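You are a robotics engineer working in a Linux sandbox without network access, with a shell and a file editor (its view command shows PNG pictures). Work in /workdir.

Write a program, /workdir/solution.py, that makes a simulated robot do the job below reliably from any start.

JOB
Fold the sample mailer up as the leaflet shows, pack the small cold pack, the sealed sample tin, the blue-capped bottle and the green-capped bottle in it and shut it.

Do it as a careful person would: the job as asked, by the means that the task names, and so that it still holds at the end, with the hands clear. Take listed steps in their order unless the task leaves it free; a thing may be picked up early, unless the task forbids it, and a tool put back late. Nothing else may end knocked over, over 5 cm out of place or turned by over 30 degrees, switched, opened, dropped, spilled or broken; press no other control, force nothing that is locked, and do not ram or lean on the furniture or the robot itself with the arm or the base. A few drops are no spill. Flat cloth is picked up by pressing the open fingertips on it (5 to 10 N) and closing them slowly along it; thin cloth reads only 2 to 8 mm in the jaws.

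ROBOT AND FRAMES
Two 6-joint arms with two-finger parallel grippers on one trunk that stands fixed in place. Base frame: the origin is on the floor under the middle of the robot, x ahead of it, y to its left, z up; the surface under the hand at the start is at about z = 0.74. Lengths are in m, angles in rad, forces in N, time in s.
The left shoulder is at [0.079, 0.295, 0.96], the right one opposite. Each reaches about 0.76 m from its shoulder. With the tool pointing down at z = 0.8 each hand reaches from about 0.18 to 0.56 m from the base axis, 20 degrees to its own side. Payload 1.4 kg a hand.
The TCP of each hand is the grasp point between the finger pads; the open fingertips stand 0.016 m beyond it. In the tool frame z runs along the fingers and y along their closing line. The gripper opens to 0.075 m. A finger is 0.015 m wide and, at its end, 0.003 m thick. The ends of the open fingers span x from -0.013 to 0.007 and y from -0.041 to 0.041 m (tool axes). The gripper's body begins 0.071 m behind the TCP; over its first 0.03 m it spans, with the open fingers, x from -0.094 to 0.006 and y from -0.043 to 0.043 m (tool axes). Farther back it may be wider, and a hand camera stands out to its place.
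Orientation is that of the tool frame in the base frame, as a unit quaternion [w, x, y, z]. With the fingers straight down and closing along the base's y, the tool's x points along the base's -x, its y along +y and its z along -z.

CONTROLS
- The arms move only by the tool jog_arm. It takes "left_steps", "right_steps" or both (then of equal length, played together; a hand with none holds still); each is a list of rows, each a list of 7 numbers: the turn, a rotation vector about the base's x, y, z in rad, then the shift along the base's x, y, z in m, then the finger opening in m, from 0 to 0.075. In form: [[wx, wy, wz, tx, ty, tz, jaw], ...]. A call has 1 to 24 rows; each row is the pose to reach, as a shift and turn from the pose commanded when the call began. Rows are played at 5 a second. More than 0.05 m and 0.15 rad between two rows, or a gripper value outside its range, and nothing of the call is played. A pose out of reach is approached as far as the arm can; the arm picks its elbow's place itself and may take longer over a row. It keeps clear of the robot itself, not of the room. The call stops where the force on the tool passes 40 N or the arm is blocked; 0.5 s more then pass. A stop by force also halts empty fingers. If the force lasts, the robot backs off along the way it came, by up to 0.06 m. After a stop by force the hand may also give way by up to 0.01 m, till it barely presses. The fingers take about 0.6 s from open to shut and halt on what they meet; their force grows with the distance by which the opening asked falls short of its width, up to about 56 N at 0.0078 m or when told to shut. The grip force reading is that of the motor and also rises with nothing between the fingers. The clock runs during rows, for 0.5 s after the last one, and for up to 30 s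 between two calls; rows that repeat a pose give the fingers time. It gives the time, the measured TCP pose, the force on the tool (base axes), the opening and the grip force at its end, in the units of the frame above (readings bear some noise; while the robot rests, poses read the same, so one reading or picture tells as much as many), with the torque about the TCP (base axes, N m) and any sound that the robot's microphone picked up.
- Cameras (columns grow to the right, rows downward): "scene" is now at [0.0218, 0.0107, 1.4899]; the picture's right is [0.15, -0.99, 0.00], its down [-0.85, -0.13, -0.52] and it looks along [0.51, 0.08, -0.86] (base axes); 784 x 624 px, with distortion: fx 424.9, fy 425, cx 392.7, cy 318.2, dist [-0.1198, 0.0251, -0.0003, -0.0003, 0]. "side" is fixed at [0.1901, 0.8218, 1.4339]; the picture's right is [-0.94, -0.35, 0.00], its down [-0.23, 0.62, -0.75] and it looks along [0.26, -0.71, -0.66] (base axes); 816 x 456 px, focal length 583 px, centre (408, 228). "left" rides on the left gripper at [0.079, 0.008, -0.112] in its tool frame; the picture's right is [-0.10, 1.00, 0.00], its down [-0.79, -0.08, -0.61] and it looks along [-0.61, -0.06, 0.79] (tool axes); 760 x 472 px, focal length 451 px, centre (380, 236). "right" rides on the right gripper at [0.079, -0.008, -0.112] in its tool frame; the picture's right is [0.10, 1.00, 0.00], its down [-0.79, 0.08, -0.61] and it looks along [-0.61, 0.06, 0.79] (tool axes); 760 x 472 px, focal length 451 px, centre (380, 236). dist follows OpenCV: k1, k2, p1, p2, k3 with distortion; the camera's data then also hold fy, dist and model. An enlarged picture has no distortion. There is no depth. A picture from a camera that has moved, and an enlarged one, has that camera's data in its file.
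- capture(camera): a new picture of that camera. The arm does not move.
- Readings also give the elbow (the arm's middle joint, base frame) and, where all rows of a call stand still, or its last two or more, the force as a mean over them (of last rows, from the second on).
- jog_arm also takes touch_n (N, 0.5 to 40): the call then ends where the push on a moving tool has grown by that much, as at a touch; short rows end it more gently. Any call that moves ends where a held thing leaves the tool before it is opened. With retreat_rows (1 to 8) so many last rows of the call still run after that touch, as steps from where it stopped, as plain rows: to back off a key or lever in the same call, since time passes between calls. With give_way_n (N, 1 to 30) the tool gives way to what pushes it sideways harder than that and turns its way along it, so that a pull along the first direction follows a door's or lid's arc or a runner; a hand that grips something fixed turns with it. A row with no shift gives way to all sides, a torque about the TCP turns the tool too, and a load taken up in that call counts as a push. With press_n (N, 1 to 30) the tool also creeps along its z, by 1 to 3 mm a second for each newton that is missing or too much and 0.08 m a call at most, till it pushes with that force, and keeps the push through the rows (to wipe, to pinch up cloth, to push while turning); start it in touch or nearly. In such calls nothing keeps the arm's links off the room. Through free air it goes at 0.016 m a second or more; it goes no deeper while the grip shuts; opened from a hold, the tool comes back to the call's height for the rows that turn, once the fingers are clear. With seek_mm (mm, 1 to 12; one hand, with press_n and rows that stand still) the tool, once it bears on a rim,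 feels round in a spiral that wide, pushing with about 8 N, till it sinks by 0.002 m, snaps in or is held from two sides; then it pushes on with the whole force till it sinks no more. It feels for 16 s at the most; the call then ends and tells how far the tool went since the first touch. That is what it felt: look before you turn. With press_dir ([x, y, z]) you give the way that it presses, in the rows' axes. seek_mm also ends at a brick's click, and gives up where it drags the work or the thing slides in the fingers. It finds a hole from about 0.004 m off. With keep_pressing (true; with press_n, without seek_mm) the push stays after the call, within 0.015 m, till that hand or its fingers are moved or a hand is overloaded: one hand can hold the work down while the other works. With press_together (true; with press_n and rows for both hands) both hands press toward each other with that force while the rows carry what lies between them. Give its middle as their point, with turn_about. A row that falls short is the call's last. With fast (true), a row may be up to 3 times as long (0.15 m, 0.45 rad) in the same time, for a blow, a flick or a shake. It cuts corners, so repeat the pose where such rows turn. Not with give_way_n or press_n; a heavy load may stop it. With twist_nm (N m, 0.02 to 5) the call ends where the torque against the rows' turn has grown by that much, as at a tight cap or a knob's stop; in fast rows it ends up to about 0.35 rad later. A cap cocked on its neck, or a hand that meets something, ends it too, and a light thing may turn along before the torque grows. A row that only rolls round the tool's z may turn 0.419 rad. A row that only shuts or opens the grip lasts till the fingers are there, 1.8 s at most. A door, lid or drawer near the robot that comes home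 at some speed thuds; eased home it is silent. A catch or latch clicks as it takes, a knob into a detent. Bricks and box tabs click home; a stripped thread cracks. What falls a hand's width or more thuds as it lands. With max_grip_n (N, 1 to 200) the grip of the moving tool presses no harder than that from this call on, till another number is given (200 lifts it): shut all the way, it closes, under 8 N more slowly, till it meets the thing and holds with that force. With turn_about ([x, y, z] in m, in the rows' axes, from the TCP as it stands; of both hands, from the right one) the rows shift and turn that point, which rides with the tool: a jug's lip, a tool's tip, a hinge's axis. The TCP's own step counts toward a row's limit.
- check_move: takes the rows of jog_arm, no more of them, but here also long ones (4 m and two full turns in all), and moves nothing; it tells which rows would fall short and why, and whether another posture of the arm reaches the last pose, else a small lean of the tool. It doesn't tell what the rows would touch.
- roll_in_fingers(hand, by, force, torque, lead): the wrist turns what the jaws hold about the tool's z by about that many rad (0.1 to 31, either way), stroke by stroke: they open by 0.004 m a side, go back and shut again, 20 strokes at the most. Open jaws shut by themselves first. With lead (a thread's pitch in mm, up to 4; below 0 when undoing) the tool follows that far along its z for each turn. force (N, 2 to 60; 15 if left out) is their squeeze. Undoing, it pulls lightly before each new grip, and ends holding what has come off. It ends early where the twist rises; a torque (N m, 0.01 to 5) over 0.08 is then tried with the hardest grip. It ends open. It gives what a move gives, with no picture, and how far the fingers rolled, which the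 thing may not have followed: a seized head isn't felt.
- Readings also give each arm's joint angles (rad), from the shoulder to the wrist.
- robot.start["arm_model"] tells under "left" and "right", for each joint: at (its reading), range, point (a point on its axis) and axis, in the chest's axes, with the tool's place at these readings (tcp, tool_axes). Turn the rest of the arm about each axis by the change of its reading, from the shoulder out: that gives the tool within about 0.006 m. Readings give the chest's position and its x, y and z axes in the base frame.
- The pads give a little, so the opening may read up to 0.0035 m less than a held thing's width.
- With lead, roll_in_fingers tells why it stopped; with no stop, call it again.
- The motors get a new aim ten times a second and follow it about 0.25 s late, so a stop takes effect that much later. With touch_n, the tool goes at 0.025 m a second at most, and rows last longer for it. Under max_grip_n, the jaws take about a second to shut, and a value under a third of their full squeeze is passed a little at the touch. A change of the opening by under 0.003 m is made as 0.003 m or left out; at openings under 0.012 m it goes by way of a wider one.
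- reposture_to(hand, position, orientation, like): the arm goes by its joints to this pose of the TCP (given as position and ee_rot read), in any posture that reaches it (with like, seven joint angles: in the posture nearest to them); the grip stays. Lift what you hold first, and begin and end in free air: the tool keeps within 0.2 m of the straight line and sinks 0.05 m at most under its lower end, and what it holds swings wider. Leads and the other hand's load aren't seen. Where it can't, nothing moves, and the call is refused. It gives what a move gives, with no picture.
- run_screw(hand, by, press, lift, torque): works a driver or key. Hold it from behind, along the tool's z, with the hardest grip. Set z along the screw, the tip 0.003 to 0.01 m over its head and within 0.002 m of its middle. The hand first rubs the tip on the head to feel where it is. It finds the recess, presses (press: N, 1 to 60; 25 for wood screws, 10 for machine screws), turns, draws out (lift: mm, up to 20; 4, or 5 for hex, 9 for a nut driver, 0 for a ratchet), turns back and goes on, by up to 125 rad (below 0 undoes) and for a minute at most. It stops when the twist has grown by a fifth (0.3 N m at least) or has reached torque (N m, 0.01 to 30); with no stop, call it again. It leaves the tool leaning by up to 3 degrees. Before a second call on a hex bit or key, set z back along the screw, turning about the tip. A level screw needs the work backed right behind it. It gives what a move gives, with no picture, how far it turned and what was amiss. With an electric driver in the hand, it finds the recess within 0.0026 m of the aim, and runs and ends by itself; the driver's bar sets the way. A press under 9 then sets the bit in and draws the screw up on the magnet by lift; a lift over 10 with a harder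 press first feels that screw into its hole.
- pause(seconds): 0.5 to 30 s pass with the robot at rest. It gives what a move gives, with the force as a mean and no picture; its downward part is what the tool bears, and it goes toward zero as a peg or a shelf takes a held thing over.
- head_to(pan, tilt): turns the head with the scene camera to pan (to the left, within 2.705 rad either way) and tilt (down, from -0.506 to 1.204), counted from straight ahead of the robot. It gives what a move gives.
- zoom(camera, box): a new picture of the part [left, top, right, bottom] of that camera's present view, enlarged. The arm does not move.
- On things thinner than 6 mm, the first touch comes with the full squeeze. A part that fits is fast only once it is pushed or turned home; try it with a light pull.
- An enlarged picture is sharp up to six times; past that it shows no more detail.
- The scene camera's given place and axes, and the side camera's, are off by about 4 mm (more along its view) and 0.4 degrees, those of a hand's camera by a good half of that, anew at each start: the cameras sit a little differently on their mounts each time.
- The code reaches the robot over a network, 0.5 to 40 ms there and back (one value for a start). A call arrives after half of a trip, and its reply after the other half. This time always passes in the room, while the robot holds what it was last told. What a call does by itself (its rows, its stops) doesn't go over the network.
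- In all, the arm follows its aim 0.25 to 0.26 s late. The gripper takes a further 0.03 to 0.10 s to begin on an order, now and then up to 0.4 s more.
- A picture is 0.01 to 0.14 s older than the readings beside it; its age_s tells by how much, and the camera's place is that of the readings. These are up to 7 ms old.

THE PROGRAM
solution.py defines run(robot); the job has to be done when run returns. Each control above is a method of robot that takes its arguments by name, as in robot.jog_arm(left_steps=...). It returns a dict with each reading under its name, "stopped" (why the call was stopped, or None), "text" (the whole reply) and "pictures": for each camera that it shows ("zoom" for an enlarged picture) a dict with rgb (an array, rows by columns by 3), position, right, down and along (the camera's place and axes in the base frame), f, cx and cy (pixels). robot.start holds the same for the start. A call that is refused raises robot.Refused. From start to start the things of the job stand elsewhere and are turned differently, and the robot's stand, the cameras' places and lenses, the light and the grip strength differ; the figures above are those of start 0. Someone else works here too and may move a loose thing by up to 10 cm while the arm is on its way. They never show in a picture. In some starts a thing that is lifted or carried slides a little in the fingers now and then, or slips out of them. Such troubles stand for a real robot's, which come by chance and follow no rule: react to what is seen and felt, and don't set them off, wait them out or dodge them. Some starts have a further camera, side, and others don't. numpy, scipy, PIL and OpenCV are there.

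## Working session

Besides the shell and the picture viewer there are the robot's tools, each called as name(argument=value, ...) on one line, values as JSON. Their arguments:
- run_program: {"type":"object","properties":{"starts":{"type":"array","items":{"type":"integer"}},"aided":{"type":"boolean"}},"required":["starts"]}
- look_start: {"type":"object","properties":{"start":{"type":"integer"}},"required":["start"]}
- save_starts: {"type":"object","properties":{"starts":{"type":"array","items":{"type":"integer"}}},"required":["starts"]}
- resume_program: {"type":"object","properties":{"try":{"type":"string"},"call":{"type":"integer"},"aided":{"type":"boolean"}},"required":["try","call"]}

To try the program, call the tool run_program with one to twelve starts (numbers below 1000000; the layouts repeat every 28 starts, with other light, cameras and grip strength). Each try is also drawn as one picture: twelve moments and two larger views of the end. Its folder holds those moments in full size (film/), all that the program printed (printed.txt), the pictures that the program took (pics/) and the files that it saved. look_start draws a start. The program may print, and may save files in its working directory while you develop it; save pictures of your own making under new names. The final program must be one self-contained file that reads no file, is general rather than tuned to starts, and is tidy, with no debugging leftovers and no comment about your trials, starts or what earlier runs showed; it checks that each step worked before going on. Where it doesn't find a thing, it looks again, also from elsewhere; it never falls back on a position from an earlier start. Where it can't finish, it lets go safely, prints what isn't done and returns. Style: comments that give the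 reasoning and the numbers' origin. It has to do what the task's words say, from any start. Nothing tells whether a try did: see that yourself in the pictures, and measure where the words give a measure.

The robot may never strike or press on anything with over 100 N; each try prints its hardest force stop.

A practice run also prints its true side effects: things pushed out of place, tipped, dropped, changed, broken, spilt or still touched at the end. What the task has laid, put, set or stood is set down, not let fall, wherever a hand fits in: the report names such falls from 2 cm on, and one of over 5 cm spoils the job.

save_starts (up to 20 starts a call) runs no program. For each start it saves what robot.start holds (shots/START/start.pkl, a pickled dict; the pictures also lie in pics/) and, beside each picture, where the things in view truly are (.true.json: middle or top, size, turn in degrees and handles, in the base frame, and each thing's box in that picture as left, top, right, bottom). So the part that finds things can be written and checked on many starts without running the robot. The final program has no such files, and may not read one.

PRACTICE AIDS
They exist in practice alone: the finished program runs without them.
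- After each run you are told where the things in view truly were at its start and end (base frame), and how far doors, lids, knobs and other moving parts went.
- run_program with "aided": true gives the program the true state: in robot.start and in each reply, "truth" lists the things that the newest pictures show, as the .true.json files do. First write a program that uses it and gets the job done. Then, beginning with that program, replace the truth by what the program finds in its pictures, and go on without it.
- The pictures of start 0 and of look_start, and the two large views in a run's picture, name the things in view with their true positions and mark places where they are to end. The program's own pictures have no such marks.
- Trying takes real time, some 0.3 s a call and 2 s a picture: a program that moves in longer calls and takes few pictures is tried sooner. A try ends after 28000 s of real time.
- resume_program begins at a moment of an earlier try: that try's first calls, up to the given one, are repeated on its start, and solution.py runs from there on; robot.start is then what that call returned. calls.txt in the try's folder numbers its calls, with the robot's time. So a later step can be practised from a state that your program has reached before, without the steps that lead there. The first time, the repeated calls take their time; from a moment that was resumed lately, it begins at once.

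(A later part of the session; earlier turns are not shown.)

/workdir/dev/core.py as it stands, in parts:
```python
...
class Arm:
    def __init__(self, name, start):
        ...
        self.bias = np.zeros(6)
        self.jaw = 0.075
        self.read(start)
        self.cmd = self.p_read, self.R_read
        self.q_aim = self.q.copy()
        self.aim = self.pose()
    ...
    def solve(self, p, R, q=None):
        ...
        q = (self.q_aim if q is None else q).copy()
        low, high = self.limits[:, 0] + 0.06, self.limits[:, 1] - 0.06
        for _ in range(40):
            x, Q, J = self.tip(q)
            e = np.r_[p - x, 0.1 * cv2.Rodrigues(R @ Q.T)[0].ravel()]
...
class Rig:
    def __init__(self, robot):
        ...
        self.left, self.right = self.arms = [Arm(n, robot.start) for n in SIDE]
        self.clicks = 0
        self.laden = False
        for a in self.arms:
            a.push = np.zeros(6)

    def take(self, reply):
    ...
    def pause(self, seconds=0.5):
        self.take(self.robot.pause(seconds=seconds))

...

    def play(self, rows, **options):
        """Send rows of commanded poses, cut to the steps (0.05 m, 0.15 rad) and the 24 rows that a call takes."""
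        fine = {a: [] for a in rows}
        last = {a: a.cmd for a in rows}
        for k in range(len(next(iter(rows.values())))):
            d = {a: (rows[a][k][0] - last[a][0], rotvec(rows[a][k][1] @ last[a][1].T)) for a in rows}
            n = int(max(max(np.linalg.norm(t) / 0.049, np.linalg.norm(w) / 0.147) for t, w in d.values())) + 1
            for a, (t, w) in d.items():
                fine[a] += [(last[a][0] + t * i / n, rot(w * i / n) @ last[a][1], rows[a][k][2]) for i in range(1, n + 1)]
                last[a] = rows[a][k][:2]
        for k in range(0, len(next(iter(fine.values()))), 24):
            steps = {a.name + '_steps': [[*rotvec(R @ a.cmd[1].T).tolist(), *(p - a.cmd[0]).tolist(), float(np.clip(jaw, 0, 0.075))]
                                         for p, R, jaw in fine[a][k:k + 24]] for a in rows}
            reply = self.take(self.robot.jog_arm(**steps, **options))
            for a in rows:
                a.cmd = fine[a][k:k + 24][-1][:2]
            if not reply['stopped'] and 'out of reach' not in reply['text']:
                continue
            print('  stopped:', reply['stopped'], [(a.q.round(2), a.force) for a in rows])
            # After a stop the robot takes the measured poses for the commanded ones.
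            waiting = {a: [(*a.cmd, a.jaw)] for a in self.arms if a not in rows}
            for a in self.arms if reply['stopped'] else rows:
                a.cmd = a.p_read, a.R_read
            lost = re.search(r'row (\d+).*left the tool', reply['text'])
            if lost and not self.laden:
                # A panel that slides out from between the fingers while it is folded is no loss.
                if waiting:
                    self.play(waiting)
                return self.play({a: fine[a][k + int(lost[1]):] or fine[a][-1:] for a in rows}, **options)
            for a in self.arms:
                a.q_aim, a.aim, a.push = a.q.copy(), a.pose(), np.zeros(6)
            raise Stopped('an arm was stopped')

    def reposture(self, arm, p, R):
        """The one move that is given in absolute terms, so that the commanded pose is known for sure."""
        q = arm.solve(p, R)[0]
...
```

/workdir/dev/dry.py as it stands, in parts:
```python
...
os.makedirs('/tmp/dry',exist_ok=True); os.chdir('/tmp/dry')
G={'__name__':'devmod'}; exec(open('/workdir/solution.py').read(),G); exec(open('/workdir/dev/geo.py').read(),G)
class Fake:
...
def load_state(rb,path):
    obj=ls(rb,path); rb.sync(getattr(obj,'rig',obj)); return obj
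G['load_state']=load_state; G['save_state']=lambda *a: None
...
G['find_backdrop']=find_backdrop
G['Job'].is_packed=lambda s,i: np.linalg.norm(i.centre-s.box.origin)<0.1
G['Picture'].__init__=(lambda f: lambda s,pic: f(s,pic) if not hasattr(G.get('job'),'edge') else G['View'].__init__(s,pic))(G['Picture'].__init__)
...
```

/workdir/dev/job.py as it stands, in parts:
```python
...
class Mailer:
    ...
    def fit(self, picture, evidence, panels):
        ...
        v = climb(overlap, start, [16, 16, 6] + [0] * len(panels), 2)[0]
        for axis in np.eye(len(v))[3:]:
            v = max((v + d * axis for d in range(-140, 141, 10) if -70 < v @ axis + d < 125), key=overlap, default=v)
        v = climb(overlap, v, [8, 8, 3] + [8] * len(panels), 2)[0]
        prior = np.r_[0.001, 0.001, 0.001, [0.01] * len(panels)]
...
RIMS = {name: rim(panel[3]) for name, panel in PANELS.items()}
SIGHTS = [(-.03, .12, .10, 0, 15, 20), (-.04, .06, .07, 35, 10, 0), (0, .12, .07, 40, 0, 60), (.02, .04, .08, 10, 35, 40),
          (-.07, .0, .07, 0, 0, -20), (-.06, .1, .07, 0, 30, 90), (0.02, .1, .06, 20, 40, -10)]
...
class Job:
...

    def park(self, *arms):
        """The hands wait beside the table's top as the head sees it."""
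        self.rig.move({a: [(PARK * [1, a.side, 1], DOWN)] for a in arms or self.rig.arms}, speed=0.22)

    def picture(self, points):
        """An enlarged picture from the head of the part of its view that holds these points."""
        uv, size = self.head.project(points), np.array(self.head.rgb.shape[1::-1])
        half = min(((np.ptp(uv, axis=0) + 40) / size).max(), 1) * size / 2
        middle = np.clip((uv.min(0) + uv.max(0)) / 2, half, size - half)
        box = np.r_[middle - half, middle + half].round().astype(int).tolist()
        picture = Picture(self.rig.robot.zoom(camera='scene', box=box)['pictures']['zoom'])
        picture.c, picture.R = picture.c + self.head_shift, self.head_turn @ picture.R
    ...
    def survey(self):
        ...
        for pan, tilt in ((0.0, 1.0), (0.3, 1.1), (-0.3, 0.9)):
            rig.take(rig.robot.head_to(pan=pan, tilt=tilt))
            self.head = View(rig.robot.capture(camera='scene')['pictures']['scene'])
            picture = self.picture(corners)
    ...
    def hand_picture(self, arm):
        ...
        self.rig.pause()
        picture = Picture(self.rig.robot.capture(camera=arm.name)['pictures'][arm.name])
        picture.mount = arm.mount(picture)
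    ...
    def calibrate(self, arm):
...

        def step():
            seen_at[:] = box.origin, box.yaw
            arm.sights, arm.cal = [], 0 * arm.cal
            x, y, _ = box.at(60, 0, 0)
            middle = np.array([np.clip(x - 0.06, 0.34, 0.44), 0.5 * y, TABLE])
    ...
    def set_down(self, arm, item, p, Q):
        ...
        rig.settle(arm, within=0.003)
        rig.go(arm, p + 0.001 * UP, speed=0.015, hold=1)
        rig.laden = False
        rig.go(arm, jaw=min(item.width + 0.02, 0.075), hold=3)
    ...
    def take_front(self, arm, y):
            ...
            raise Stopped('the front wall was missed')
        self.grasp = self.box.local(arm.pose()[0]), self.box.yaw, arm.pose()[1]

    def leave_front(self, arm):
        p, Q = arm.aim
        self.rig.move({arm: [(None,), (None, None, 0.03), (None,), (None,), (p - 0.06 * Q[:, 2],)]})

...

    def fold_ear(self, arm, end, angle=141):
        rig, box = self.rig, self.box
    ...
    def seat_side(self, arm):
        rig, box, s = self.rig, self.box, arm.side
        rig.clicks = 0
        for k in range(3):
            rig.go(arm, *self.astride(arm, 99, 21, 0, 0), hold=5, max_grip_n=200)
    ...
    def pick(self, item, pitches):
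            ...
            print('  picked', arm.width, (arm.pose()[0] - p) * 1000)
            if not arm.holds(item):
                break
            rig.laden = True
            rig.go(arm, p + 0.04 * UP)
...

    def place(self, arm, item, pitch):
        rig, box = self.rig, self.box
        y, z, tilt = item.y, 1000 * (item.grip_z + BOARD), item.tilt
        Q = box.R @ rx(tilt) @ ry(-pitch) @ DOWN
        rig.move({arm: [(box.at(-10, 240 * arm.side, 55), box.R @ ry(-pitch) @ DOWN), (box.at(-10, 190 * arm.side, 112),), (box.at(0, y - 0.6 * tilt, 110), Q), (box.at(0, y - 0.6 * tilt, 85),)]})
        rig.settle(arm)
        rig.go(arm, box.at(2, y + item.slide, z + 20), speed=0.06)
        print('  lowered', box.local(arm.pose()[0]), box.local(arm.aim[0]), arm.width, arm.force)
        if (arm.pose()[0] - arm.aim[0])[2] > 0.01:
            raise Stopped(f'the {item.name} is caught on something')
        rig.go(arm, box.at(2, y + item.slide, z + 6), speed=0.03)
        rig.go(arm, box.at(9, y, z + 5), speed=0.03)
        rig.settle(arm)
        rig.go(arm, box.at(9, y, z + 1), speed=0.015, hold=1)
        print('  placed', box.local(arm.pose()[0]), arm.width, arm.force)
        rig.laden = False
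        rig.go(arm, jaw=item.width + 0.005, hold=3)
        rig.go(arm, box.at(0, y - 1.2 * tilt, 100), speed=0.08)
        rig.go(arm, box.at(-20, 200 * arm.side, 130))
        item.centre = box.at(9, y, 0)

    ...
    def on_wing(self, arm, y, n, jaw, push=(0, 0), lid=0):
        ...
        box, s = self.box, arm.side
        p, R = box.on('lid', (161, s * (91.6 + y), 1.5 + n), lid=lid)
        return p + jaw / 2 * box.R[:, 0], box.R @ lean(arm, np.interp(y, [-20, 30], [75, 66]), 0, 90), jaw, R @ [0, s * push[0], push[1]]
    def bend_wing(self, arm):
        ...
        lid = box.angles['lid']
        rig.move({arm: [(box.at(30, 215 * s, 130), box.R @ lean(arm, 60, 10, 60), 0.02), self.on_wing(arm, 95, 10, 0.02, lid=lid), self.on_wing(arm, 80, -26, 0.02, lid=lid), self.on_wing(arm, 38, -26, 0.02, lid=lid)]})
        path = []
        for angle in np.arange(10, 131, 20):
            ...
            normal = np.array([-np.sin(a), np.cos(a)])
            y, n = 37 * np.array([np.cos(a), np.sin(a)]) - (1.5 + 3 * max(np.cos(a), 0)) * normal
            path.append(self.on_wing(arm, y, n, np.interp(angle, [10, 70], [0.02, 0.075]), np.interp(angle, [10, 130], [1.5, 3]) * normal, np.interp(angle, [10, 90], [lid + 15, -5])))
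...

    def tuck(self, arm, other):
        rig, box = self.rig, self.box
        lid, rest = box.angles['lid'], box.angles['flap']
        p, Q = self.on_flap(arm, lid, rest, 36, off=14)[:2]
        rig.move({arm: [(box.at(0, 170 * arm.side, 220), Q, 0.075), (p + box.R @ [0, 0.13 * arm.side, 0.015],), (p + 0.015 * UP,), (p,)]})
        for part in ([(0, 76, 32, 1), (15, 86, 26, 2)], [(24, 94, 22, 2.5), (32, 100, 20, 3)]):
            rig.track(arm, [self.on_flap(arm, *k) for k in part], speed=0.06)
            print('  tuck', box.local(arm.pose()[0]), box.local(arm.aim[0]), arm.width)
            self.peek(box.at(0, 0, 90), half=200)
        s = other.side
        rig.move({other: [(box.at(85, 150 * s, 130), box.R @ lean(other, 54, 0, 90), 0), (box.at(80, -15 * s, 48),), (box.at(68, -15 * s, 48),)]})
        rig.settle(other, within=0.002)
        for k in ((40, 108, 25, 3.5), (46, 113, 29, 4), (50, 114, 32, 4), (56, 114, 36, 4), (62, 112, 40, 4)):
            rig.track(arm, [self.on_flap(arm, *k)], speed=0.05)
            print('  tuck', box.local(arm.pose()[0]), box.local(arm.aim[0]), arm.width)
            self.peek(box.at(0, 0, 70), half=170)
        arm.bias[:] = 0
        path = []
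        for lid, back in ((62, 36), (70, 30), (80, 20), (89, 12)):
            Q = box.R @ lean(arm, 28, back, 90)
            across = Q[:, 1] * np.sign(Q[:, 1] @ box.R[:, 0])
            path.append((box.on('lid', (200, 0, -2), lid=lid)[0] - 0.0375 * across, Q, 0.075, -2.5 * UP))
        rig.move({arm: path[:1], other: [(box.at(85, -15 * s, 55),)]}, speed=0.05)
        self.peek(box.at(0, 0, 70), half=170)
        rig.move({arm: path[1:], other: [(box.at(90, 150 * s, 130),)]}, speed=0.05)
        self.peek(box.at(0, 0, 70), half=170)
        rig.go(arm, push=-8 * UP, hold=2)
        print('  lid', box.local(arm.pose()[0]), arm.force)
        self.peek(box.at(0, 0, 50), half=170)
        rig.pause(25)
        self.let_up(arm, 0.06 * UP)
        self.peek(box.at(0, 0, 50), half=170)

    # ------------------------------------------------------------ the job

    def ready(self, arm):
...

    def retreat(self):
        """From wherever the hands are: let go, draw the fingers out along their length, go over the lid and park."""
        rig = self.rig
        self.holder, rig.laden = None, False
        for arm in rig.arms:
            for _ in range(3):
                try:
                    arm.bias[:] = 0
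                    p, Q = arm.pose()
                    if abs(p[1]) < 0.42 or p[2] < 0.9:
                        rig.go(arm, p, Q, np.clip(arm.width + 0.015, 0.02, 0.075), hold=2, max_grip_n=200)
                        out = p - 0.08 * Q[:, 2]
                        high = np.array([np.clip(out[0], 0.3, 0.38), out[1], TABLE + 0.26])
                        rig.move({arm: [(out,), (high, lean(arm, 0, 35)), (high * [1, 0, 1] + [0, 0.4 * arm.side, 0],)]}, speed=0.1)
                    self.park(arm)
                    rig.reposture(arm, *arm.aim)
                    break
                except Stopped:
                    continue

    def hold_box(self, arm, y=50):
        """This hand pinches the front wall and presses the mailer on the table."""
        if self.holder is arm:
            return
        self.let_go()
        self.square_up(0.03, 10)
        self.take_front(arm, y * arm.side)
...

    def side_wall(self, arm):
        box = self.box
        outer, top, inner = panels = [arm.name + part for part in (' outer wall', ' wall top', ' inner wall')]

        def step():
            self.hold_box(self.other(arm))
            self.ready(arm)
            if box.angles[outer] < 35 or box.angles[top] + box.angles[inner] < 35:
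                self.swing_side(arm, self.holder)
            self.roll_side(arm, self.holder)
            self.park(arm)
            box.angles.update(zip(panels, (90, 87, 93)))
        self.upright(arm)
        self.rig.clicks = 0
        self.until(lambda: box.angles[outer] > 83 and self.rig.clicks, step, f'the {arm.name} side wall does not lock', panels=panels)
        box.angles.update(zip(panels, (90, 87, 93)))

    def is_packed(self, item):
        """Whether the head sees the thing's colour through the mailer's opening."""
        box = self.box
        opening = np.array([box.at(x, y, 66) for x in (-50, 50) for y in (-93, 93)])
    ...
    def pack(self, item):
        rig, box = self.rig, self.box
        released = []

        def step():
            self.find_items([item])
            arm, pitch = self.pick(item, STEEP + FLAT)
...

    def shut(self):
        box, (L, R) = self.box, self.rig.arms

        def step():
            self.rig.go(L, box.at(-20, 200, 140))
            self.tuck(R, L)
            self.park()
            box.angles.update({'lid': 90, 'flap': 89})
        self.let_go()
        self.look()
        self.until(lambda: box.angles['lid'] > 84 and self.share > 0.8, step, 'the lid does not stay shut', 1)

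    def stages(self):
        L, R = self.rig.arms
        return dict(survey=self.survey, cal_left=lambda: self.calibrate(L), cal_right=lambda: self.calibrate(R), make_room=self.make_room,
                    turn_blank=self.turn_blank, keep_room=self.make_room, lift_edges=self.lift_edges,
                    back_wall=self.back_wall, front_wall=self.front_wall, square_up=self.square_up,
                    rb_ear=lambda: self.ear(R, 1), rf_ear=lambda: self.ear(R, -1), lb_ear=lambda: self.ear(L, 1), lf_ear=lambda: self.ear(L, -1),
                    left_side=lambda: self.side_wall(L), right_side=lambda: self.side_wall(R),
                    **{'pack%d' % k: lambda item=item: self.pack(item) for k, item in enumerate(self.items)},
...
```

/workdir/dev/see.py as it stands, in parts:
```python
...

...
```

View /tmp/m.png

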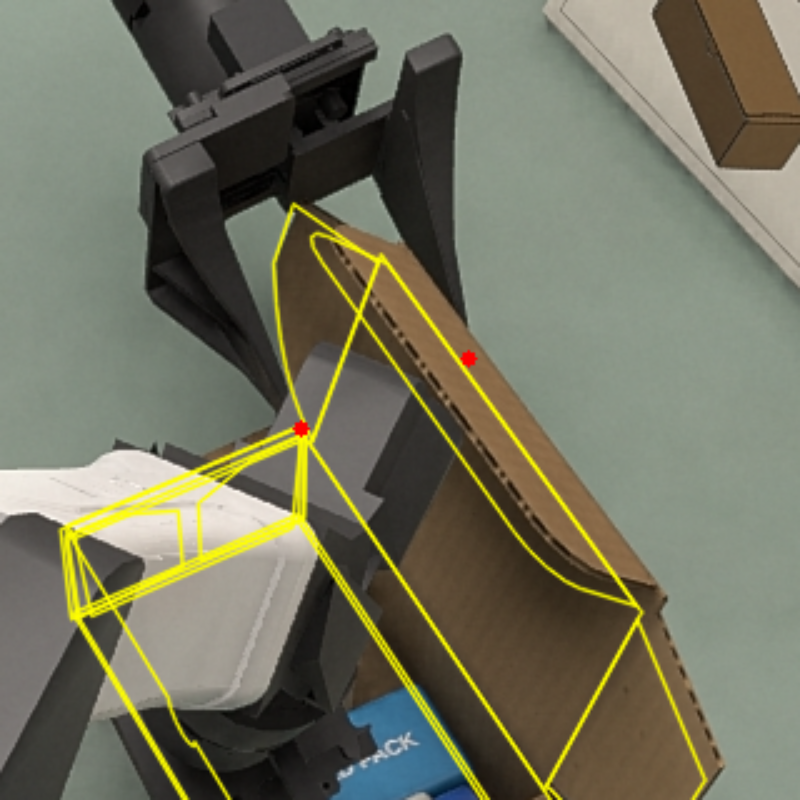

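```bash
cd /workdir; for s in 1 2 3 4 5 7 8 9 12 13; do echo -n "#$s "; W=200 dev/lg.sh 070 $s rf_ear lb_ear | grep truth | grep -o "RFE=[-0-9]*\|FW=[0-9]*" | tr '\n' ' '; W=200 dev/lg.sh 070 $s lf_ear left_side | grep truth | grep -o "LFE=[-0-9]*\|FW=[0-9]*" | tr '\n' ' '; W=200 dev/lg.sh 070 $s left_side | grep -m1 LOOK | cut -d' ' -f9-; done; for s in 1 2 3 4 5 7 8 9 12 13; do echo -n "#$s "; W=200 dev/lg.sh 070 $s back_wall square_up | grep "LOOK\| wall " | sed -E 's/LOOK.*err \[[^]]*\]//; s/ wall ([0-9]+) .*/\1/' | tr '\n' ' '; echo; done
```

```text
#1 FW=88 RFE=138 FW=88 LFE=136 [0 2] 0.8 F=27/nan BW=93/92 lid=-19/-18 | FW=88 LFE=82 RFE=82
#2 FW=88 RFE=142 FW=88 LFE=141 0 -3] -0.7 F=25/nan BW=93/92 lid=-17/-16 | FW=88 LFE=84 RBE=84 RFE=85
#3 FW=93 RFE=144 FW=88 LFE=137 [5 4] 0.1 F=26/nan BW=93/92 lid=-18/-18 | FW=87 LFE=82 RBE=85
#4 FW=88 RFE=140 FW=88 LFE=137 4] 0.5 F=24/nan BW=93/92 lid=-19/-18 | FW=88 LFE=82 RBE=83 RFE=84
#5 FW=87 RFE=139 FW=88 LFE=137 [ 1 -4] -0.8 F=24/nan BW=93/92 lid=-17/-16 | FW=88 LFE=82 RBE=84 RFE=84
#7 FW=88 RFE=140 FW=88 LFE=140 6] -0.3 F=25/nan BW=93/92 lid=-18/-17 | FW=88 LFE=84 RFE=83
#8 FW=88 RFE=139 FW=88 LFE=137 6] -0.0 F=25/nan BW=93/92 lid=-19/-18 | FW=88 LFE=82 RFE=83
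#9 FW=88 RFE=141 FW=88 LFE=138 [ 1 -2] -0.5 F=29/nan BW=94/92 lid=-20/-18 | FW=88 LFE=83 RBE=84 RFE=84
#12 FW=88 RFE=138 FW=88 LFE=140 [3 0] -0.4 F=27/nan BW=94/92 lid=-18/-17 | FW=88 LFE=84 RBE=85 RFE=83
#13 FW=92 RFE=142 FW=88 LFE=141 6 13] -0.1 F=19/nan BW=94/92 lid=-19/-17 | FW=88 LFE=84 RBE=85
#1 136 142 147 149 153 154  0.2 FW=20/nan F=21/21 BW=93/nan lid=-20/-21 |  140 147 150 152 153 154  0.1 FW=98/nan F=21/21 BW=88/nan lid=-21/-21 |  
#2 136 143 147 150 151 153  -0.3 FW=16/19 F=19/19 BW=92/nan lid=-18/-20 |  138 145 148 151 152 155  -0.4 FW=95/nan F=19/19 BW=88/nan lid=-20/-20 |  
#3 136 143 147 148 151 153  -0.4 FW=21/23 F=20/20 BW=93/nan lid=-21/-22 |  139 146 149 151 153  -0.6 FW=97/nan F=20/20 BW=88/nan lid=-22/-22 |  
#4 136 144 147 150 153 155  0.3 FW=16/20 F=20/19 BW=93/nan lid=-21/nan |  138 145 148 150 152 158  0.3 FW=96/nan F=20/19 BW=91/nan lid=-22/-22 |  
#5 135 144 147 149 151 153  -0.2 FW=17/21 F=25/18 BW=100/nan lid=-32/nan |  139 145 150 152 153  -0.1 FW=95/nan F=19/18 BW=88/nan lid=-19/-19 |  
#7 135 143 148 150 152 154  0.3 FW=16/20 F=19/19 BW=93/nan lid=-20/-21 |  139 146 149 151 153  0.1 FW=95/nan F=20/19 BW=89/nan lid=-21/-21 |  
#8 136 141 146 149 152 153  -0.0 FW=19/nan F=20/20 BW=93/nan lid=-21/nan |  139 145 149 151 153 157  0.6 FW=96/nan F=21/20 BW=89/nan lid=-22/nan |  
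#9 135 142 147 149 152 154  -0.0 FW=21/22 F=22/22 BW=94/nan lid=-22/nan |  137 143 146 150 152 160  0.0 FW=95/nan F=22/22 BW=88/nan lid=-22/-22 |  
#12 135 143 146 148 151 154  -0.5 FW=19/nan F=27/21 BW=100/nan lid=-35/-20 |  138 146 148 151 152 153  -0.4 FW=94/nan F=22/21 BW=88/nan lid=-20/-20 |  
#13 136 142 147 150 152 155  0.2 FW=25/nan F=14/13 BW=94/nan lid=-22/-23 |  137 144 147 149 152 153  0.2 FW=95/nan F=13/13 BW=90/nan lid=-22/-23 |  
```

```bash
cd /workdir; cp dev/job.py dev/job_070.py; cp dev/core.py dev/core_070.py; cat dev/ed.py; cat > /tmp/e.py <<'E'
import sys; sys.path.insert(0,'/workdir/dev'); from ed import Ed
c=Ed('core.py')
c.rep("""        low, high = self.limits[:, 0] + 0.06, self.limits[:, 1] - 0.06
""","""        low, high = self.limits[:, 0] + 0.06, self.limits[:, 1] - 0.06
        low[2] = 0.55
""")
c.rep("""        self.jaw = 0.075
        self.read(start)""","""        self.jaw = 0.075
        self.push = np.zeros(6)
        self.laden = self.unsure = False
        self.read(start)""")
c.rep("""        self.clicks = 0
        self.laden = False
        for a in self.arms:
            a.push = np.zeros(6)
""","""        self.clicks = 0
""")
c.func('take','''    def call(self, control, **arguments):
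        try:
            reply = self.reply = getattr(self.robot, control)(**arguments)
        except self.robot.Refused as refusal:
            self.stop(refusal)
        for a in self.arms:
            a.read(reply)
        self.clicks += sum(line.count('click') for line in reply['text'].split('\\n') if line.startswith('heard'))
        for line in reply['text'].split('\\n'):  #dev
            if line and not line.startswith(('left_', 'right_', 'time', 'chest', 'head', 'left joints', 'right joints', 'stops so far')):  #dev
                print('  reply:', line)  #dev
        return reply

    def stop(self, why):
        """Drop what was planned, so that the next move begins where the hands are."""
        for a in self.arms:
            a.q_aim, a.aim, a.push = a.q.copy(), a.pose(), np.zeros(6)
        raise Stopped(why)
''')
c.rep("self.take(self.robot.pause(seconds=seconds))","self.call('pause', seconds=seconds)")
c.func('play','''    def play(self, rows, **options):
        """Send rows of commanded poses, cut to the steps (0.05 m, 0.15 rad) and the 24 rows that a call takes."""
        fine = {a: [] for a in rows}
        last = {a: a.cmd for a in rows}
        for k in range(len(next(iter(rows.values())))):
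            d = {a: (rows[a][k][0] - last[a][0], rotvec(rows[a][k][1] @ last[a][1].T)) for a in rows}
            n = int(max(max(np.linalg.norm(t) / 0.049, np.linalg.norm(w) / 0.147) for t, w in d.values())) + 1
            for a, (t, w) in d.items():
                fine[a] += [(last[a][0] + t * i / n, rot(w * i / n) @ last[a][1], rows[a][k][2]) for i in range(1, n + 1)]
                last[a] = rows[a][k][:2]
        for k in range(0, len(next(iter(fine.values()))), 24):
            steps = {a.name + '_steps': [[*rotvec(R @ a.cmd[1].T).tolist(), *(p - a.cmd[0]).tolist(), float(np.clip(jaw, 0, 0.075))]
                                         for p, R, jaw in fine[a][k:k + 24]] for a in rows}
            reply = self.call('jog_arm', **steps, **options)
            short = max(map(float, re.findall(r'short by ([\\d.]+) m', reply['text'])), default=0)
            for a in rows:
                a.cmd = fine[a][k:k + 24][-1][:2]
                a.unsure |= 'out of reach' in reply['text']
            if not reply['stopped'] and short < 0.01:
                continue
            print('  stopped:', [(a.q.round(2), a.force) for a in rows])  #dev
            # After a stop the robot takes the measured poses for the commanded ones.
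            waiting = {a: a.cmd for a in self.arms if a not in rows}
            for a in self.arms if reply['stopped'] else rows:
                a.cmd, a.unsure = (a.p_read, a.R_read), True
            lost = re.search(r'row (\\d+) \\((\\w+) hand\\): the held thing left', reply['text'])
            if not lost or any(a.laden for a in self.arms if a.name == lost[2]):
                self.stop(reply['stopped'] or 'a pose is out of reach')
            # A panel that slides out from between the fingers while it is folded is no loss.
            # The other hand takes up its push again, gently, and the move goes on.
            for a, (p, R) in waiting.items():
                w = rotvec(R @ a.R_read.T)
                self.play({a: [(a.p_read + t * (p - a.p_read), rot(t * w) @ a.R_read, a.jaw) for t in np.linspace(0.125, 1, 8)]})
            return self.play({a: fine[a][k + int(lost[1]):] or fine[a][-1:] for a in rows}, **options)
''')
c.func('reposture','''    def reposture(self, arm):
        """The one move that is given in absolute terms: after it the commanded pose is known for sure."""
        p, R = arm.chain(arm.q_aim)[:2]
        self.call('reposture_to', hand=arm.name, position=p.tolist(), orientation=to_quat(R), like=np.insert(arm.q_aim, 2, 0).tolist())
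        arm.cmd, arm.unsure = (p, R), False
''')
c.save()

s=Ed('see.py')
s.rep("""        strength, angle =""","""        self.blue = hue[..., 1] - hue[..., 0]
        strength, angle =""")
s.rep("def __init__(self, name, size, parts, y, tilt=0, slide=0):\n        self.name, self.parts, self.y, self.tilt, self.slide = name, parts, y, tilt, slide",
      "def __init__(self, name, size, parts, y, z=0):\n        self.name, self.parts, self.y, self.z = name, parts, y, z")
s.rep("(1, 17))], -25)","(1, 17))], 0)").rep("(22,))], 28, 0, 6)","(22,))], 0, 18)").rep("-71, -15, -3)","-57)").rep("72, 15, 3)","57)")
s.save()

j=Ed('job.py')
j.rep("""        for axis in np.eye(len(v))[3:]:
            v = max((v + d * axis for d in range(-140, 141, 10) if -70 < v @ axis + d < 125), key=overlap, default=v)
""","""        for axis, panel in zip(np.eye(len(v))[3:], panels):
            # Seen from one place, a panel has the same outline at two angles; only the ears and the lid are ever bent backward.
            least = -70 if panel.endswith('ear') else -32 if panel == 'lid' else -6
            v = max((v + d * axis for d in range(-140, 141, 10) if least < v @ axis + d < 125), key=overlap, default=v)
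""")
j.rep("""

SLABS = ""","""
    def printed_angle(self, picture):
        \"\"\"The lid's angle by the blue frame that is printed on it, or None if that is not seen.\"\"\"
        def contrast(lid):
            R, t = panel_frames({**self.angles, 'lid': lid})['lid']
            inner, line, outer = (picture.sample(picture.blue, picture.project(self.origin + (P @ R.T + t) @ self.R.T / 1000)[None]).mean() for P in FRAMES)
            return line - max(inner, outer)
        lid = max(range(35, 97), key=contrast)
        print('  frame', lid, round(float(contrast(lid)), 2), round(float(contrast(91)), 2))  #dev
        return lid if contrast(lid) > 0.2 else None


SLABS = """)
j.rep("SIGHTS = [","FRAMES = [rim(rectangle(129 - d, 215.7 + d, 80.3 + d))[::4] for d in (-3.5, 0, 3.5)]\nSIGHTS = [")
j.func('park','''    def park(self, *arms):
        """The hands wait beside the table's top as the head sees it."""
        arms = arms or self.rig.arms
        for a in arms:
            a.bias[:] = 0
        self.rig.move({a: [(PARK * [1, a.side, 1], DOWN)] for a in arms}, speed=0.22)
        for a in arms:
            if a.unsure:
                self.rig.reposture(a)
''')
j.rep("self.rig.robot.zoom(camera='scene', box=box)","self.rig.call('zoom', camera='scene', box=box)")
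j.rep("rig.take(rig.robot.head_to(pan=pan, tilt=tilt))","rig.call('head_to', pan=pan, tilt=tilt)")
j.rep("rig.robot.capture(camera='scene')","rig.call('capture', camera='scene')")
j.rep("self.rig.robot.capture(camera=arm.name)","self.rig.call('capture', camera=arm.name)")
j.rep("""        rig.go(arm, p + 0.001 * UP, speed=0.015, hold=1)
        rig.laden = False""","""        rig.go(arm, p + 0.001 * UP, speed=0.015, hold=1)
        arm.laden = False""")
j.rep("            rig.laden = True","            arm.laden = True")
j.rep("""        self.grasp = self.box.local(arm.pose()[0]), self.box.yaw, arm.pose()[1]

    def leave_front(self, arm):
        p, Q = arm.aim
""","""        arm.laden = True

    def leave_front(self, arm):
        p, Q = arm.aim
        arm.laden = False
""")
j.func('fold_ear','''    def fold_ear(self, arm, end):
        rig, box = self.rig, self.box
        aside = box.R @ [0, 0.05 * arm.side, 0]
        if end > 0:
            first = min(box.angles[arm.name + ' back ear'], 0)
            p = box.at(71 - 45 * np.sin(np.radians(first)), 126 * arm.side, 22)
            turn = lambda a: lean(arm, 60, np.interp(a, [-40, 0], [16, 8]))
            rig.move({arm: [(p + 1.4 * aside + 0.05 * UP, box.R @ turn(first), 0), (p + aside,)]})
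            rig.settle(arm, within=0.003)
            rig.move({arm: [(p,), self.on_ear(arm, end, first, turn(first), r=36)]}, speed=0.05)
            rig.track(arm, [self.on_ear(arm, end, a, turn(a), r=np.interp(a, [30, 90], [36, 32])) for a in np.linspace(first, 90, 9)[1:]], speed=0.05)
            print('  ear1', box.local(arm.pose()[0]), box.local(arm.aim[0]))  #dev
            self.peek(box.at(0, 100 * arm.side, 30), half=150)  #dev
            bent = box.local(arm.pose()[0])[0] < 36
            rig.pause(1)
            arm.bias[:] = 0
            rig.move({arm: [self.on_ear(arm, end, a, turn(a), False, 32) for a in (60, 30, 5)]}, speed=0.08)
            rig.go(arm, arm.aim[0] + 1.2 * aside + 0.02 * UP)
            self.peek(box.at(0, 100 * arm.side, 30), half=150)  #dev
            if not bent:
                return
            first, last, turn = -5, 142, lambda a: lean(arm, 36, 27, 88)
            rig.go(arm, R=box.R @ turn(0))
        else:
            first, last = box.angles[arm.name + ' front ear'] - 22, 147
            turn = lambda a: lean(arm, 42, np.interp(a, [40, 140], [20, -8]), np.interp(a, [90, 160], [90, 60]))
        p, Q = self.on_ear(arm, end, first, turn(first))[:2]
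        rig.move({arm: [(p + aside + 0.04 * UP, Q, 0), (p + 0.4 * aside,), (p,)]})
        rig.track(arm, [self.on_ear(arm, end, a, turn(a)) for a in [*np.arange(first + 22, last - 8, 16), last, last]], speed=0.06)
        self.peek(box.at(0, 100 * arm.side, 30), half=150)  #dev
        rig.pause(15)
        arm.bias[:] = 0
        rig.move({arm: [self.on_ear(arm, end, a, turn(a), False) for a in (115, 90, 65)]}, speed=0.08)
        rig.go(arm, arm.aim[0] + 1.2 * aside + 0.04 * UP)
''')
j.rep("""        rig.clicks = 0
        for k in range(3):""","""        for k in range(3):""")
j.func('place','''    def place(self, arm, item, pitch):
        rig, box = self.rig, self.box
        y, z = item.y, item.z + 1000 * (item.grip_z + BOARD)
        Q = box.R @ ry(-pitch) @ DOWN
        rig.move({arm: [(box.at(-10, 240 * arm.side, 55), Q), (box.at(-10, 190 * arm.side, 112),), (box.at(0, y, 110),), (box.at(0, y, 85),)]})
        rig.settle(arm)
        rig.go(arm, box.at(2, y, z + 22), speed=0.06)
        print('  lowered', box.local(arm.pose()[0]), box.local(arm.aim[0]), arm.width, arm.force)  #dev
        if (arm.pose()[0] - arm.aim[0])[2] > 0.01:
            raise Stopped(f'the {item.name} is caught on something')
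        rig.go(arm, box.at(7, y, z + 8), speed=0.03)
        rig.settle(arm)
        rig.go(arm, box.at(7, y, z + 1), speed=0.015, hold=1)
        print('  placed', box.local(arm.pose()[0]), arm.width, arm.force)  #dev
        arm.laden = False
        rig.go(arm, jaw=item.width + 0.007, hold=3)
        rig.go(arm, box.at(0, y, 100), speed=0.08)
        rig.go(arm, box.at(-20, 200 * arm.side, 130))
        item.centre = box.at(7, y, 0)
''')
j.rep("""self.on_wing(arm, 95, 10, 0.02, lid=lid), self.on_wing(arm, 80, -26, 0.02, lid=lid), self.on_wing(arm, 38, -26, 0.02, lid=lid)]})
""","""self.on_wing(arm, 95, 10, 0.02, lid=lid), self.on_wing(arm, 85, -30, 0.02, lid=lid)]})
        rig.settle(arm, within=0.004)
        rig.go(arm, *self.on_wing(arm, 30, -30, 0.02, lid=lid), speed=0.08)
        rig.settle(arm, within=0.003)
        print('  behind', box.local(arm.pose()[0]), box.local(arm.aim[0]))  #dev
        self.peek(box.at(60, 90 * s, 110), half=120)  #dev
""")
j.rep("y, n = 37 * np.array([np.cos(a), np.sin(a)])","y, n = np.interp(angle, [30, 90], [31, 37]) * np.array([np.cos(a), np.sin(a)])")
j.rep("(161, s * (91.6 + y)","(164, s * (91.6 + y)")
j.func('tuck','''    def tuck(self, arm, other):
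        rig, box = self.rig, self.box
        lid, s = box.angles['lid'], other.side
        p, Q = self.on_flap(arm, lid, min(box.angles['flap'], 55), np.interp(lid, [0, 50], [36, 18]), off=14)[:2]
        rig.go(other, box.at(-20, 200 * s, 140))
        rig.move({arm: [(box.at(0, 170 * arm.side, 220), Q, 0.075), (p + box.R @ [0, 0.13 * arm.side, 0.015],), (p + 0.015 * UP,), (p,)]})
        rig.track(arm, [self.on_flap(arm, *k) for k in ((0, 76, 32, 1), (15, 86, 26, 2), (24, 94, 22, 2.5), (32, 100, 20, 3)) if k[0] > min(lid, 30)], speed=0.06)
        print('  tuck', box.local(arm.pose()[0]), box.local(arm.aim[0]), arm.width)  #dev
        self.peek(box.at(0, 0, 90), half=200)  #dev
        rig.move({other: [(box.at(85, 150 * s, 130), box.R @ lean(other, 54, 0, 90), 0), (box.at(80, -15 * s, 48),), (box.at(68, -15 * s, 48),)]})
        rig.settle(other, within=0.002)
        for k in ((40, 108, 25, 3.5), (46, 113, 29, 4), (50, 114, 32, 4), (56, 114, 36, 4), (62, 112, 40, 4)):
            rig.track(arm, [self.on_flap(arm, *k)], speed=0.05)
            self.peek(box.at(0, 0, 70), half=170)  #dev
        arm.bias[:] = 0
        rig.move({arm: [self.on_lid(arm, 62)], other: [(box.at(85, -15 * s, 55),)]}, speed=0.05)
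        self.peek(box.at(0, 0, 70), half=170)  #dev
        rig.move({arm: [self.on_lid(arm, 70), self.on_lid(arm, 80)], other: [(box.at(90, 150 * s, 130),)]}, speed=0.05)

    def on_lid(self, arm, lid, force=2.5):
        """A point of a path: the open hand's farther fingertip on the lid, near its front edge."""
        box = self.box
        Q = box.R @ lean(arm, 28, np.interp(lid, [62, 89], [36, 12]), 90)
        across = Q[:, 1] * np.sign(Q[:, 1] @ box.R[:, 0])
        return box.on('lid', (200, 0, -2), lid=lid)[0] - 0.0375 * across, Q, 0.075, -force * UP

    def press_lid(self, arm, force):
        rig = self.rig
        rig.move({arm: [self.on_lid(arm, 89), self.on_lid(arm, 89, force)]}, speed=0.05, hold=2)
        print('  lid', self.box.local(arm.pose()[0]), arm.force)  #dev
        self.peek(self.box.at(0, 0, 50), half=170)  #dev
        rig.pause(25)
        self.let_up(arm, 0.06 * UP)
        self.peek(self.box.at(0, 0, 50), half=170)  #dev
''')
j.func('retreat','''    def retreat(self):
        """From wherever the hands are: let go, draw the fingers out along their length, go over the lid and park."""
        rig = self.rig
        self.holder = None
        for arm in rig.arms:
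            arm.laden = False
            for _ in range(3):
                try:
                    arm.bias[:] = 0
                    p, Q = arm.pose()
                    if abs(p[1]) < 0.42 or p[2] < 0.9:
                        rig.go(arm, p, Q, np.clip(arm.width + 0.015, 0.02, 0.075), hold=2, max_grip_n=200)
                        out = p - 0.08 * Q[:, 2]
                        high = np.array([np.clip(out[0], 0.3, 0.38), out[1], TABLE + 0.26])
                        rig.move({arm: [(out,), (high, lean(arm, 0, 35)), (high * [1, 0, 1] + [0, 0.4 * arm.side, 0],)]}, speed=0.1)
                    self.park(arm)
                    break
                except Stopped:
                    continue
''')
j.rep("""        if self.holder is arm:
            return
""","""        if self.holder is arm and arm.width > 0.0008:
            return
""")
j.func('side_wall','''    def side_wall(self, arm):
        box, clicks = self.box, self.rig.clicks
        outer, top, inner = panels = [arm.name + part for part in (' outer wall', ' wall top', ' inner wall')]

        def step():
            self.hold_box(self.other(arm))
            self.ready(arm)
            if box.angles[outer] < 35 or box.angles[top] + box.angles[inner] < 35:
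                self.swing_side(arm, self.holder)
            self.roll_side(arm, self.holder)
            self.park(arm)
            box.angles.update(zip(panels, (90, 87, 93)))
        self.upright(arm)
        self.until(lambda: box.angles[outer] > 83 and self.rig.clicks > clicks, step, f'the {arm.name} side wall does not lock', panels=panels)
        box.angles.update(zip(panels, (90, 87, 93)))

    def sides_up(self):
        self.box.loose.remove('back wall')
        self.box.angles['back wall'] = 90
''')
j.func('is_packed','''    def seen_inside(self, item):
        """How much of the thing's own colour the head sees through the mailer's opening; 1 for its whole outline."""
        box = self.box
        opening = np.array([box.at(x, y, 66) for x in (-50, 50) for y in (-93, 93)])
        picture = self.picture(opening)
        seen = picture.cover(picture.maps[item.parts[-1][0]], [opening])[0]
        whole = picture.cover(np.ones_like(picture.light), item.solids(*box.origin[:2], 0)[-1:])[0]
        print('  packed?', item.name, round(seen / whole, 2))  #dev
        return seen / whole
''')
j.rep("""        released = []

        def step():
            self.find_items([item])""","""
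        def step():
            self.let_go()
            self.find_items([item])""")
j.rep("""                    if not arm.holds(item):
                        raise
""","""                    if not (arm.laden and arm.holds(item)):
                        raise
""")
j.rep("""        self.let_go()
        self.until(lambda: self.is_packed(item), step, f'the {item.name} is not packed', 6)""","""        before = self.seen_inside(item)
        self.until(lambda: self.seen_inside(item) > before + 0.3, step, f'the {item.name} is not packed', 6)""")
j.func('shut','''    def shut(self):
        box, (L, R) = self.box, self.rig.arms

        def done():
            # From the head, a lid that is more than a third of the way down lies within the mailer's outline.
            lid = box.printed_angle(self.picture(np.concatenate(box.solids())))
            if lid:
                box.angles['lid'] = lid
            elif box.angles['lid'] > 30:
                box.angles['lid'] = 35
            return box.angles['lid'] > 86

        def step():
            self.let_go()
            self.look()
            # Only a flap that is inside the front wall keeps the lid down farther than 65 degrees.
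            if box.angles['lid'] < 65:
                self.tuck(R, L)
                self.press_lid(R, 9)
            else:
                p, Q = self.on_lid(R, box.angles['lid'])[:2]
                self.rig.move({R: [(p + 0.06 * UP, Q, 0.075), (p + 0.01 * UP,)]})
                self.press_lid(R, 18)
            self.park()
            box.angles.update({'lid': 90, 'flap': 89})
        self.until(done, step, 'the lid does not stay shut', 4)
''')
j.rep("right_side=lambda: self.side_wall(R),","right_side=lambda: self.side_wall(R), sides_up=self.sides_up,")
j.save()
E
python3 /tmp/e.py; sed -i "s/G\['Job'\].is_packed=.*/G['Job'].seen_inside=lambda s,i: float(np.linalg.norm(i.centre-s.box.origin)<0.1); G['Mailer'].printed_angle=lambda s,p: 91 if s.angles['lid']>80 else None/" dev/dry.py; dev/build.sh dev/x.py; S=8 python3 dev/dry.py | grep "miss [lr]\|Error\|dry\|DRY\|FAIL\|File\|DONE\|==" | tr '\n' ' '
```

```text
import re
class Ed:
    def __init__(s,f): s.f='/workdir/dev/'+f; s.s=open(s.f).read()
    def rep(s,a,b,n=1):
        assert s.s.count(a)>=1 and (n is None or s.s.count(a)==n),(a,s.s.count(a))
        s.s=s.s.replace(a,b); return s
    def func(s,name,new,top=False):
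        m=re.search(r'^def %s\(.*?(?=\n\n\S|\Z)'%name if top else r'^    def %s\(.*?(?=\n    def |\n    @|\n    # ---|\n\n\S|\Z)'%name,s.s,re.S|re.M); assert m,name
        s.s=s.s[:m.start()]+new.strip('\n')+'\n'+s.s[m.end():] if new else s.s[:m.start()]+s.s[m.end()+1:]
        return s
    def save(s): open(s.f,'w').write(s.s)
== survey == cal_left == cal_right == make_room == turn_blank == keep_room == lift_edges == back_wall == front_wall == square_up == rb_ear == rf_ear == lb_ear == lf_ear == left_side == right_side == sides_up == pack0 == pack1 == pack2 == pack3 == flap == left_wing == right_wing == shut DONE DONE dry time 1092 calls 564 
```

```bash
cd /workdir; cat > /tmp/x2.py <<'E'
@guard
def run(robot):
    begin(robot,'/workdir/runs/070_start8/state_square_up.pkl')
    for a in rig.arms: a.laden=a.unsure=False
    for i,j in zip(job.items,the_items()): i.y,i.z=j.y,j.z
    stages('rb_ear')
E
dev/build.sh /tmp/x2.py; S=8 python3 dev/dry.py | grep "miss [lr]\|Error\|dry\|FAIL\|File\|DONE\|==" | tr '\n' ' '; dev/build.sh dev/x.py
cat > /tmp/fr.py <<'E'
exec(open('/workdir/dev/looks.py').read().split("if __name__")[0])
for s in (1,2,4,5,7,3):
    for f in sorted(glob.glob(f'/workdir/runs/070_start{s}/look_*.pkl'))[-2:]:
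        d=load(f); b=mk(d['after']); b.angles['back wall']=90; print(s,end=''); b.printed_angle(d['p'])
E
python3 /tmp/fr.py
cat > /tmp/c.py <<'E'
exec(open('/workdir/dev/offj.py').read())
box.angles.update({'back wall':87,'front wall':88,'lid':-21,'flap':20,**{s+p:-42 for s in('left','right') for p in(' front ear',' back ear')}})
arm=R; first=-42; turn = lambda a: lean(arm, 60, np.interp(a, [-40, 0], [16, 8]))
p = box.at(71 - 45 * np.sin(np.radians(first)), 126 * arm.side, 22)
chk('app',arm,p+[0,-0.05,0],turn(first),below=10); chk('p',arm,p,turn(first),below=10)
for a in np.linspace(first,90,9): chk(round(a),arm,*job.on_ear(arm,1,a,turn(a),r=np.interp(a, [30, 90], [36, 32]))[:3],below=8,**{'right back ear':a})
box.angles.update({'back wall':90,'lid':-21,'flap':62,**{s+p:90 for s in('left','right') for p in(' front ear',' back ear',' outer wall',' wall top',' inner wall')}})
arm=L; lid=-21
for k in ((95,10),(85,-30),(30,-30)): chk(k,arm,*job.on_wing(arm,*k,0.02,lid=lid)[:3],below=10)
for k,w in (((-30,24,0.045),130),((-30,11,0.0125),163)): chk(k,arm,*job.on_wing(arm,*k)[:3],below=8,lid=-5,**{'left wing':w})
for it in job.items:
    for arm in (L,R): chk(it.name,arm,box.at(7,it.y,it.z+12),ry(-22)@DOWN,it.width+0.007,below=8)
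E
python3 /tmp/c.py
```

```text
  File "<string>", line 1814, in run   File "<string>", line 1821, in run   File "<string>", line 1799, in begin   File "/workdir/dev/dry.py", line 53, in load_state TypeError: Spy.__getattr__.<locals>.f() takes 0 positional arguments but 1 was given   File "<string>", line 1814, in run   File "<string>", line 1821, in run   File "<string>", line 1799, in begin   File "/workdir/dev/dry.py", line 53, in load_state TypeError: Spy.__getattr__.<locals>.f() takes 0 positional arguments but 1 was given dry time 0 calls 0 1  frame 94 0.02 -0.02
1  frame 92 0.78 0.74
2  frame 54 0.0 -0.02
2  frame 71 0.74 -0.22
4  frame 53 0.01 -0.03
4  frame 71 0.73 -0.25
5  frame 92 0.01 0.01
5  frame 71 0.74 -0.24
7  frame 54 0.0 -0.07
7  frame 91 0.78 0.78
3  frame 58 0.0 -0.04
3  frame 58 0.01 -0.04
app [ 101. -176.   22.]  {}
p [ 101. -126.   22.]  {'Rback ear': (2, 'tip')}
-42 [  84. -123.   22.]  {'Rback ear': (-4, 'tip')}
-26 [  77. -130.   22.]  {'Rback ear': (-4, 'tip')}
-9 [  68. -135.   22.]  {'Rback ear': (-4, 'tip')}
8 [  58. -137.   22.]  {'Rback ear': (0, 'tip')}
24 [  48. -136.   22.]  {'Rback ear': (1, 'tip')}
40 [  38. -132.   22.]  {'Rback ear': (1, 'tip')}
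57 [  30. -124.   22.]  {'Rback ear': (1, 'tip')}
74 [  25. -114.   22.]  {'Rback ear': (1, 'tip')}
90 [  23. -103.   21.]  {'Rback ear': (0, 'tip'), 'Rwing': (8, 'body')}
(95, 10) [ 71. 187. 112.]  {}
(85, -30) [108. 177.  98.]  {}
(30, -30) [108. 122.  98.]  {'Lwing': (2, 'finger')}
(-30, 24, 0.045) [ 53.  62. 112.]  {'Lwing': (-3, 'tip')}
(-30, 11, 0.0125) [ 49.  62. 112.]  {'lid': (-5, 'finger'), 'flap': (2, 'finger'), 'Lwing': (-5, 'finger')}
cold pack [ 7.  0. 12.]  {'base': (7, 'tip'), 'lid': (-1, 'finger'), 'flap': (-11, 'wrist')}
cold pack [ 7.  0. 12.]  {'base': (7, 'tip'), 'lid': (-1, 'finger'), 'flap': (8, 'wrist')}
tin [ 7.  0. 30.]  {'lid': (5, 'finger'), 'flap': (-1, 'wrist')}
tin [ 7.  0. 30.]  {'lid': (5, 'finger')}
blue-capped bottle [  7. -57.  12.]  {'base': (7, 'tip'), 'lid': (-1, 'finger'), 'flap': (4, 'wrist'), 'Router wall': (8, 'finger'), 'Rwall top': (1, 'finger'), 'Rinner wall': (1, 'finger'), 'Rwing': (-1, 'finger')}
blue-capped bottle [  7. -57.  12.]  {'base': (7, 'tip'), 'lid': (-1, 'finger'), 'flap': (6, 'wrist'), 'Router wall': (8, 'finger'), 'Rwall top': (1, 'finger'), 'Rinner wall': (1, 'finger'), 'Rwing': (-1, 'finger')}
green-capped bottle [ 7. 57. 12.]  {'base': (7, 'tip'), 'lid': (-1, 'finger'), 'flap': (-14, 'wrist'), 'Louter wall': (8, 'finger'), 'Lwall top': (1, 'finger'), 'Linner wall': (1, 'finger'), 'Lwing': (-1, 'finger')}
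green-capped bottle [ 7. 57. 12.]  {'base': (7, 'tip'), 'lid': (-1, 'finger'), 'Louter wall': (8, 'finger'), 'Lwall top': (1, 'finger'), 'Linner wall': (1, 'finger'), 'Lwing': (-1, 'finger')}
```

```bash
cd /workdir; sed -i 's/rb.sync(getattr/robot.sync(getattr/' dev/dry.py; sed -i 's/self.on_wing(arm, 85, -30,/self.on_wing(arm, 85, -33,/; s/self.on_wing(arm, 30, -30,/self.on_wing(arm, 30, -33,/' dev/job.py; dev/build.sh /tmp/x2.py; S=8 python3 dev/dry.py | grep "miss [lr]\|Error\|dry\|FAIL\|File\|DONE\|==" | tr '\n' ' '; dev/build.sh dev/x.py
```

```text
== rb_ear == rf_ear == lb_ear == lf_ear == left_side == right_side == sides_up == pack0 == pack1 == pack2 == pack3 == flap == left_wing == right_wing == shut DONE DONE dry time 698 calls 386 
```

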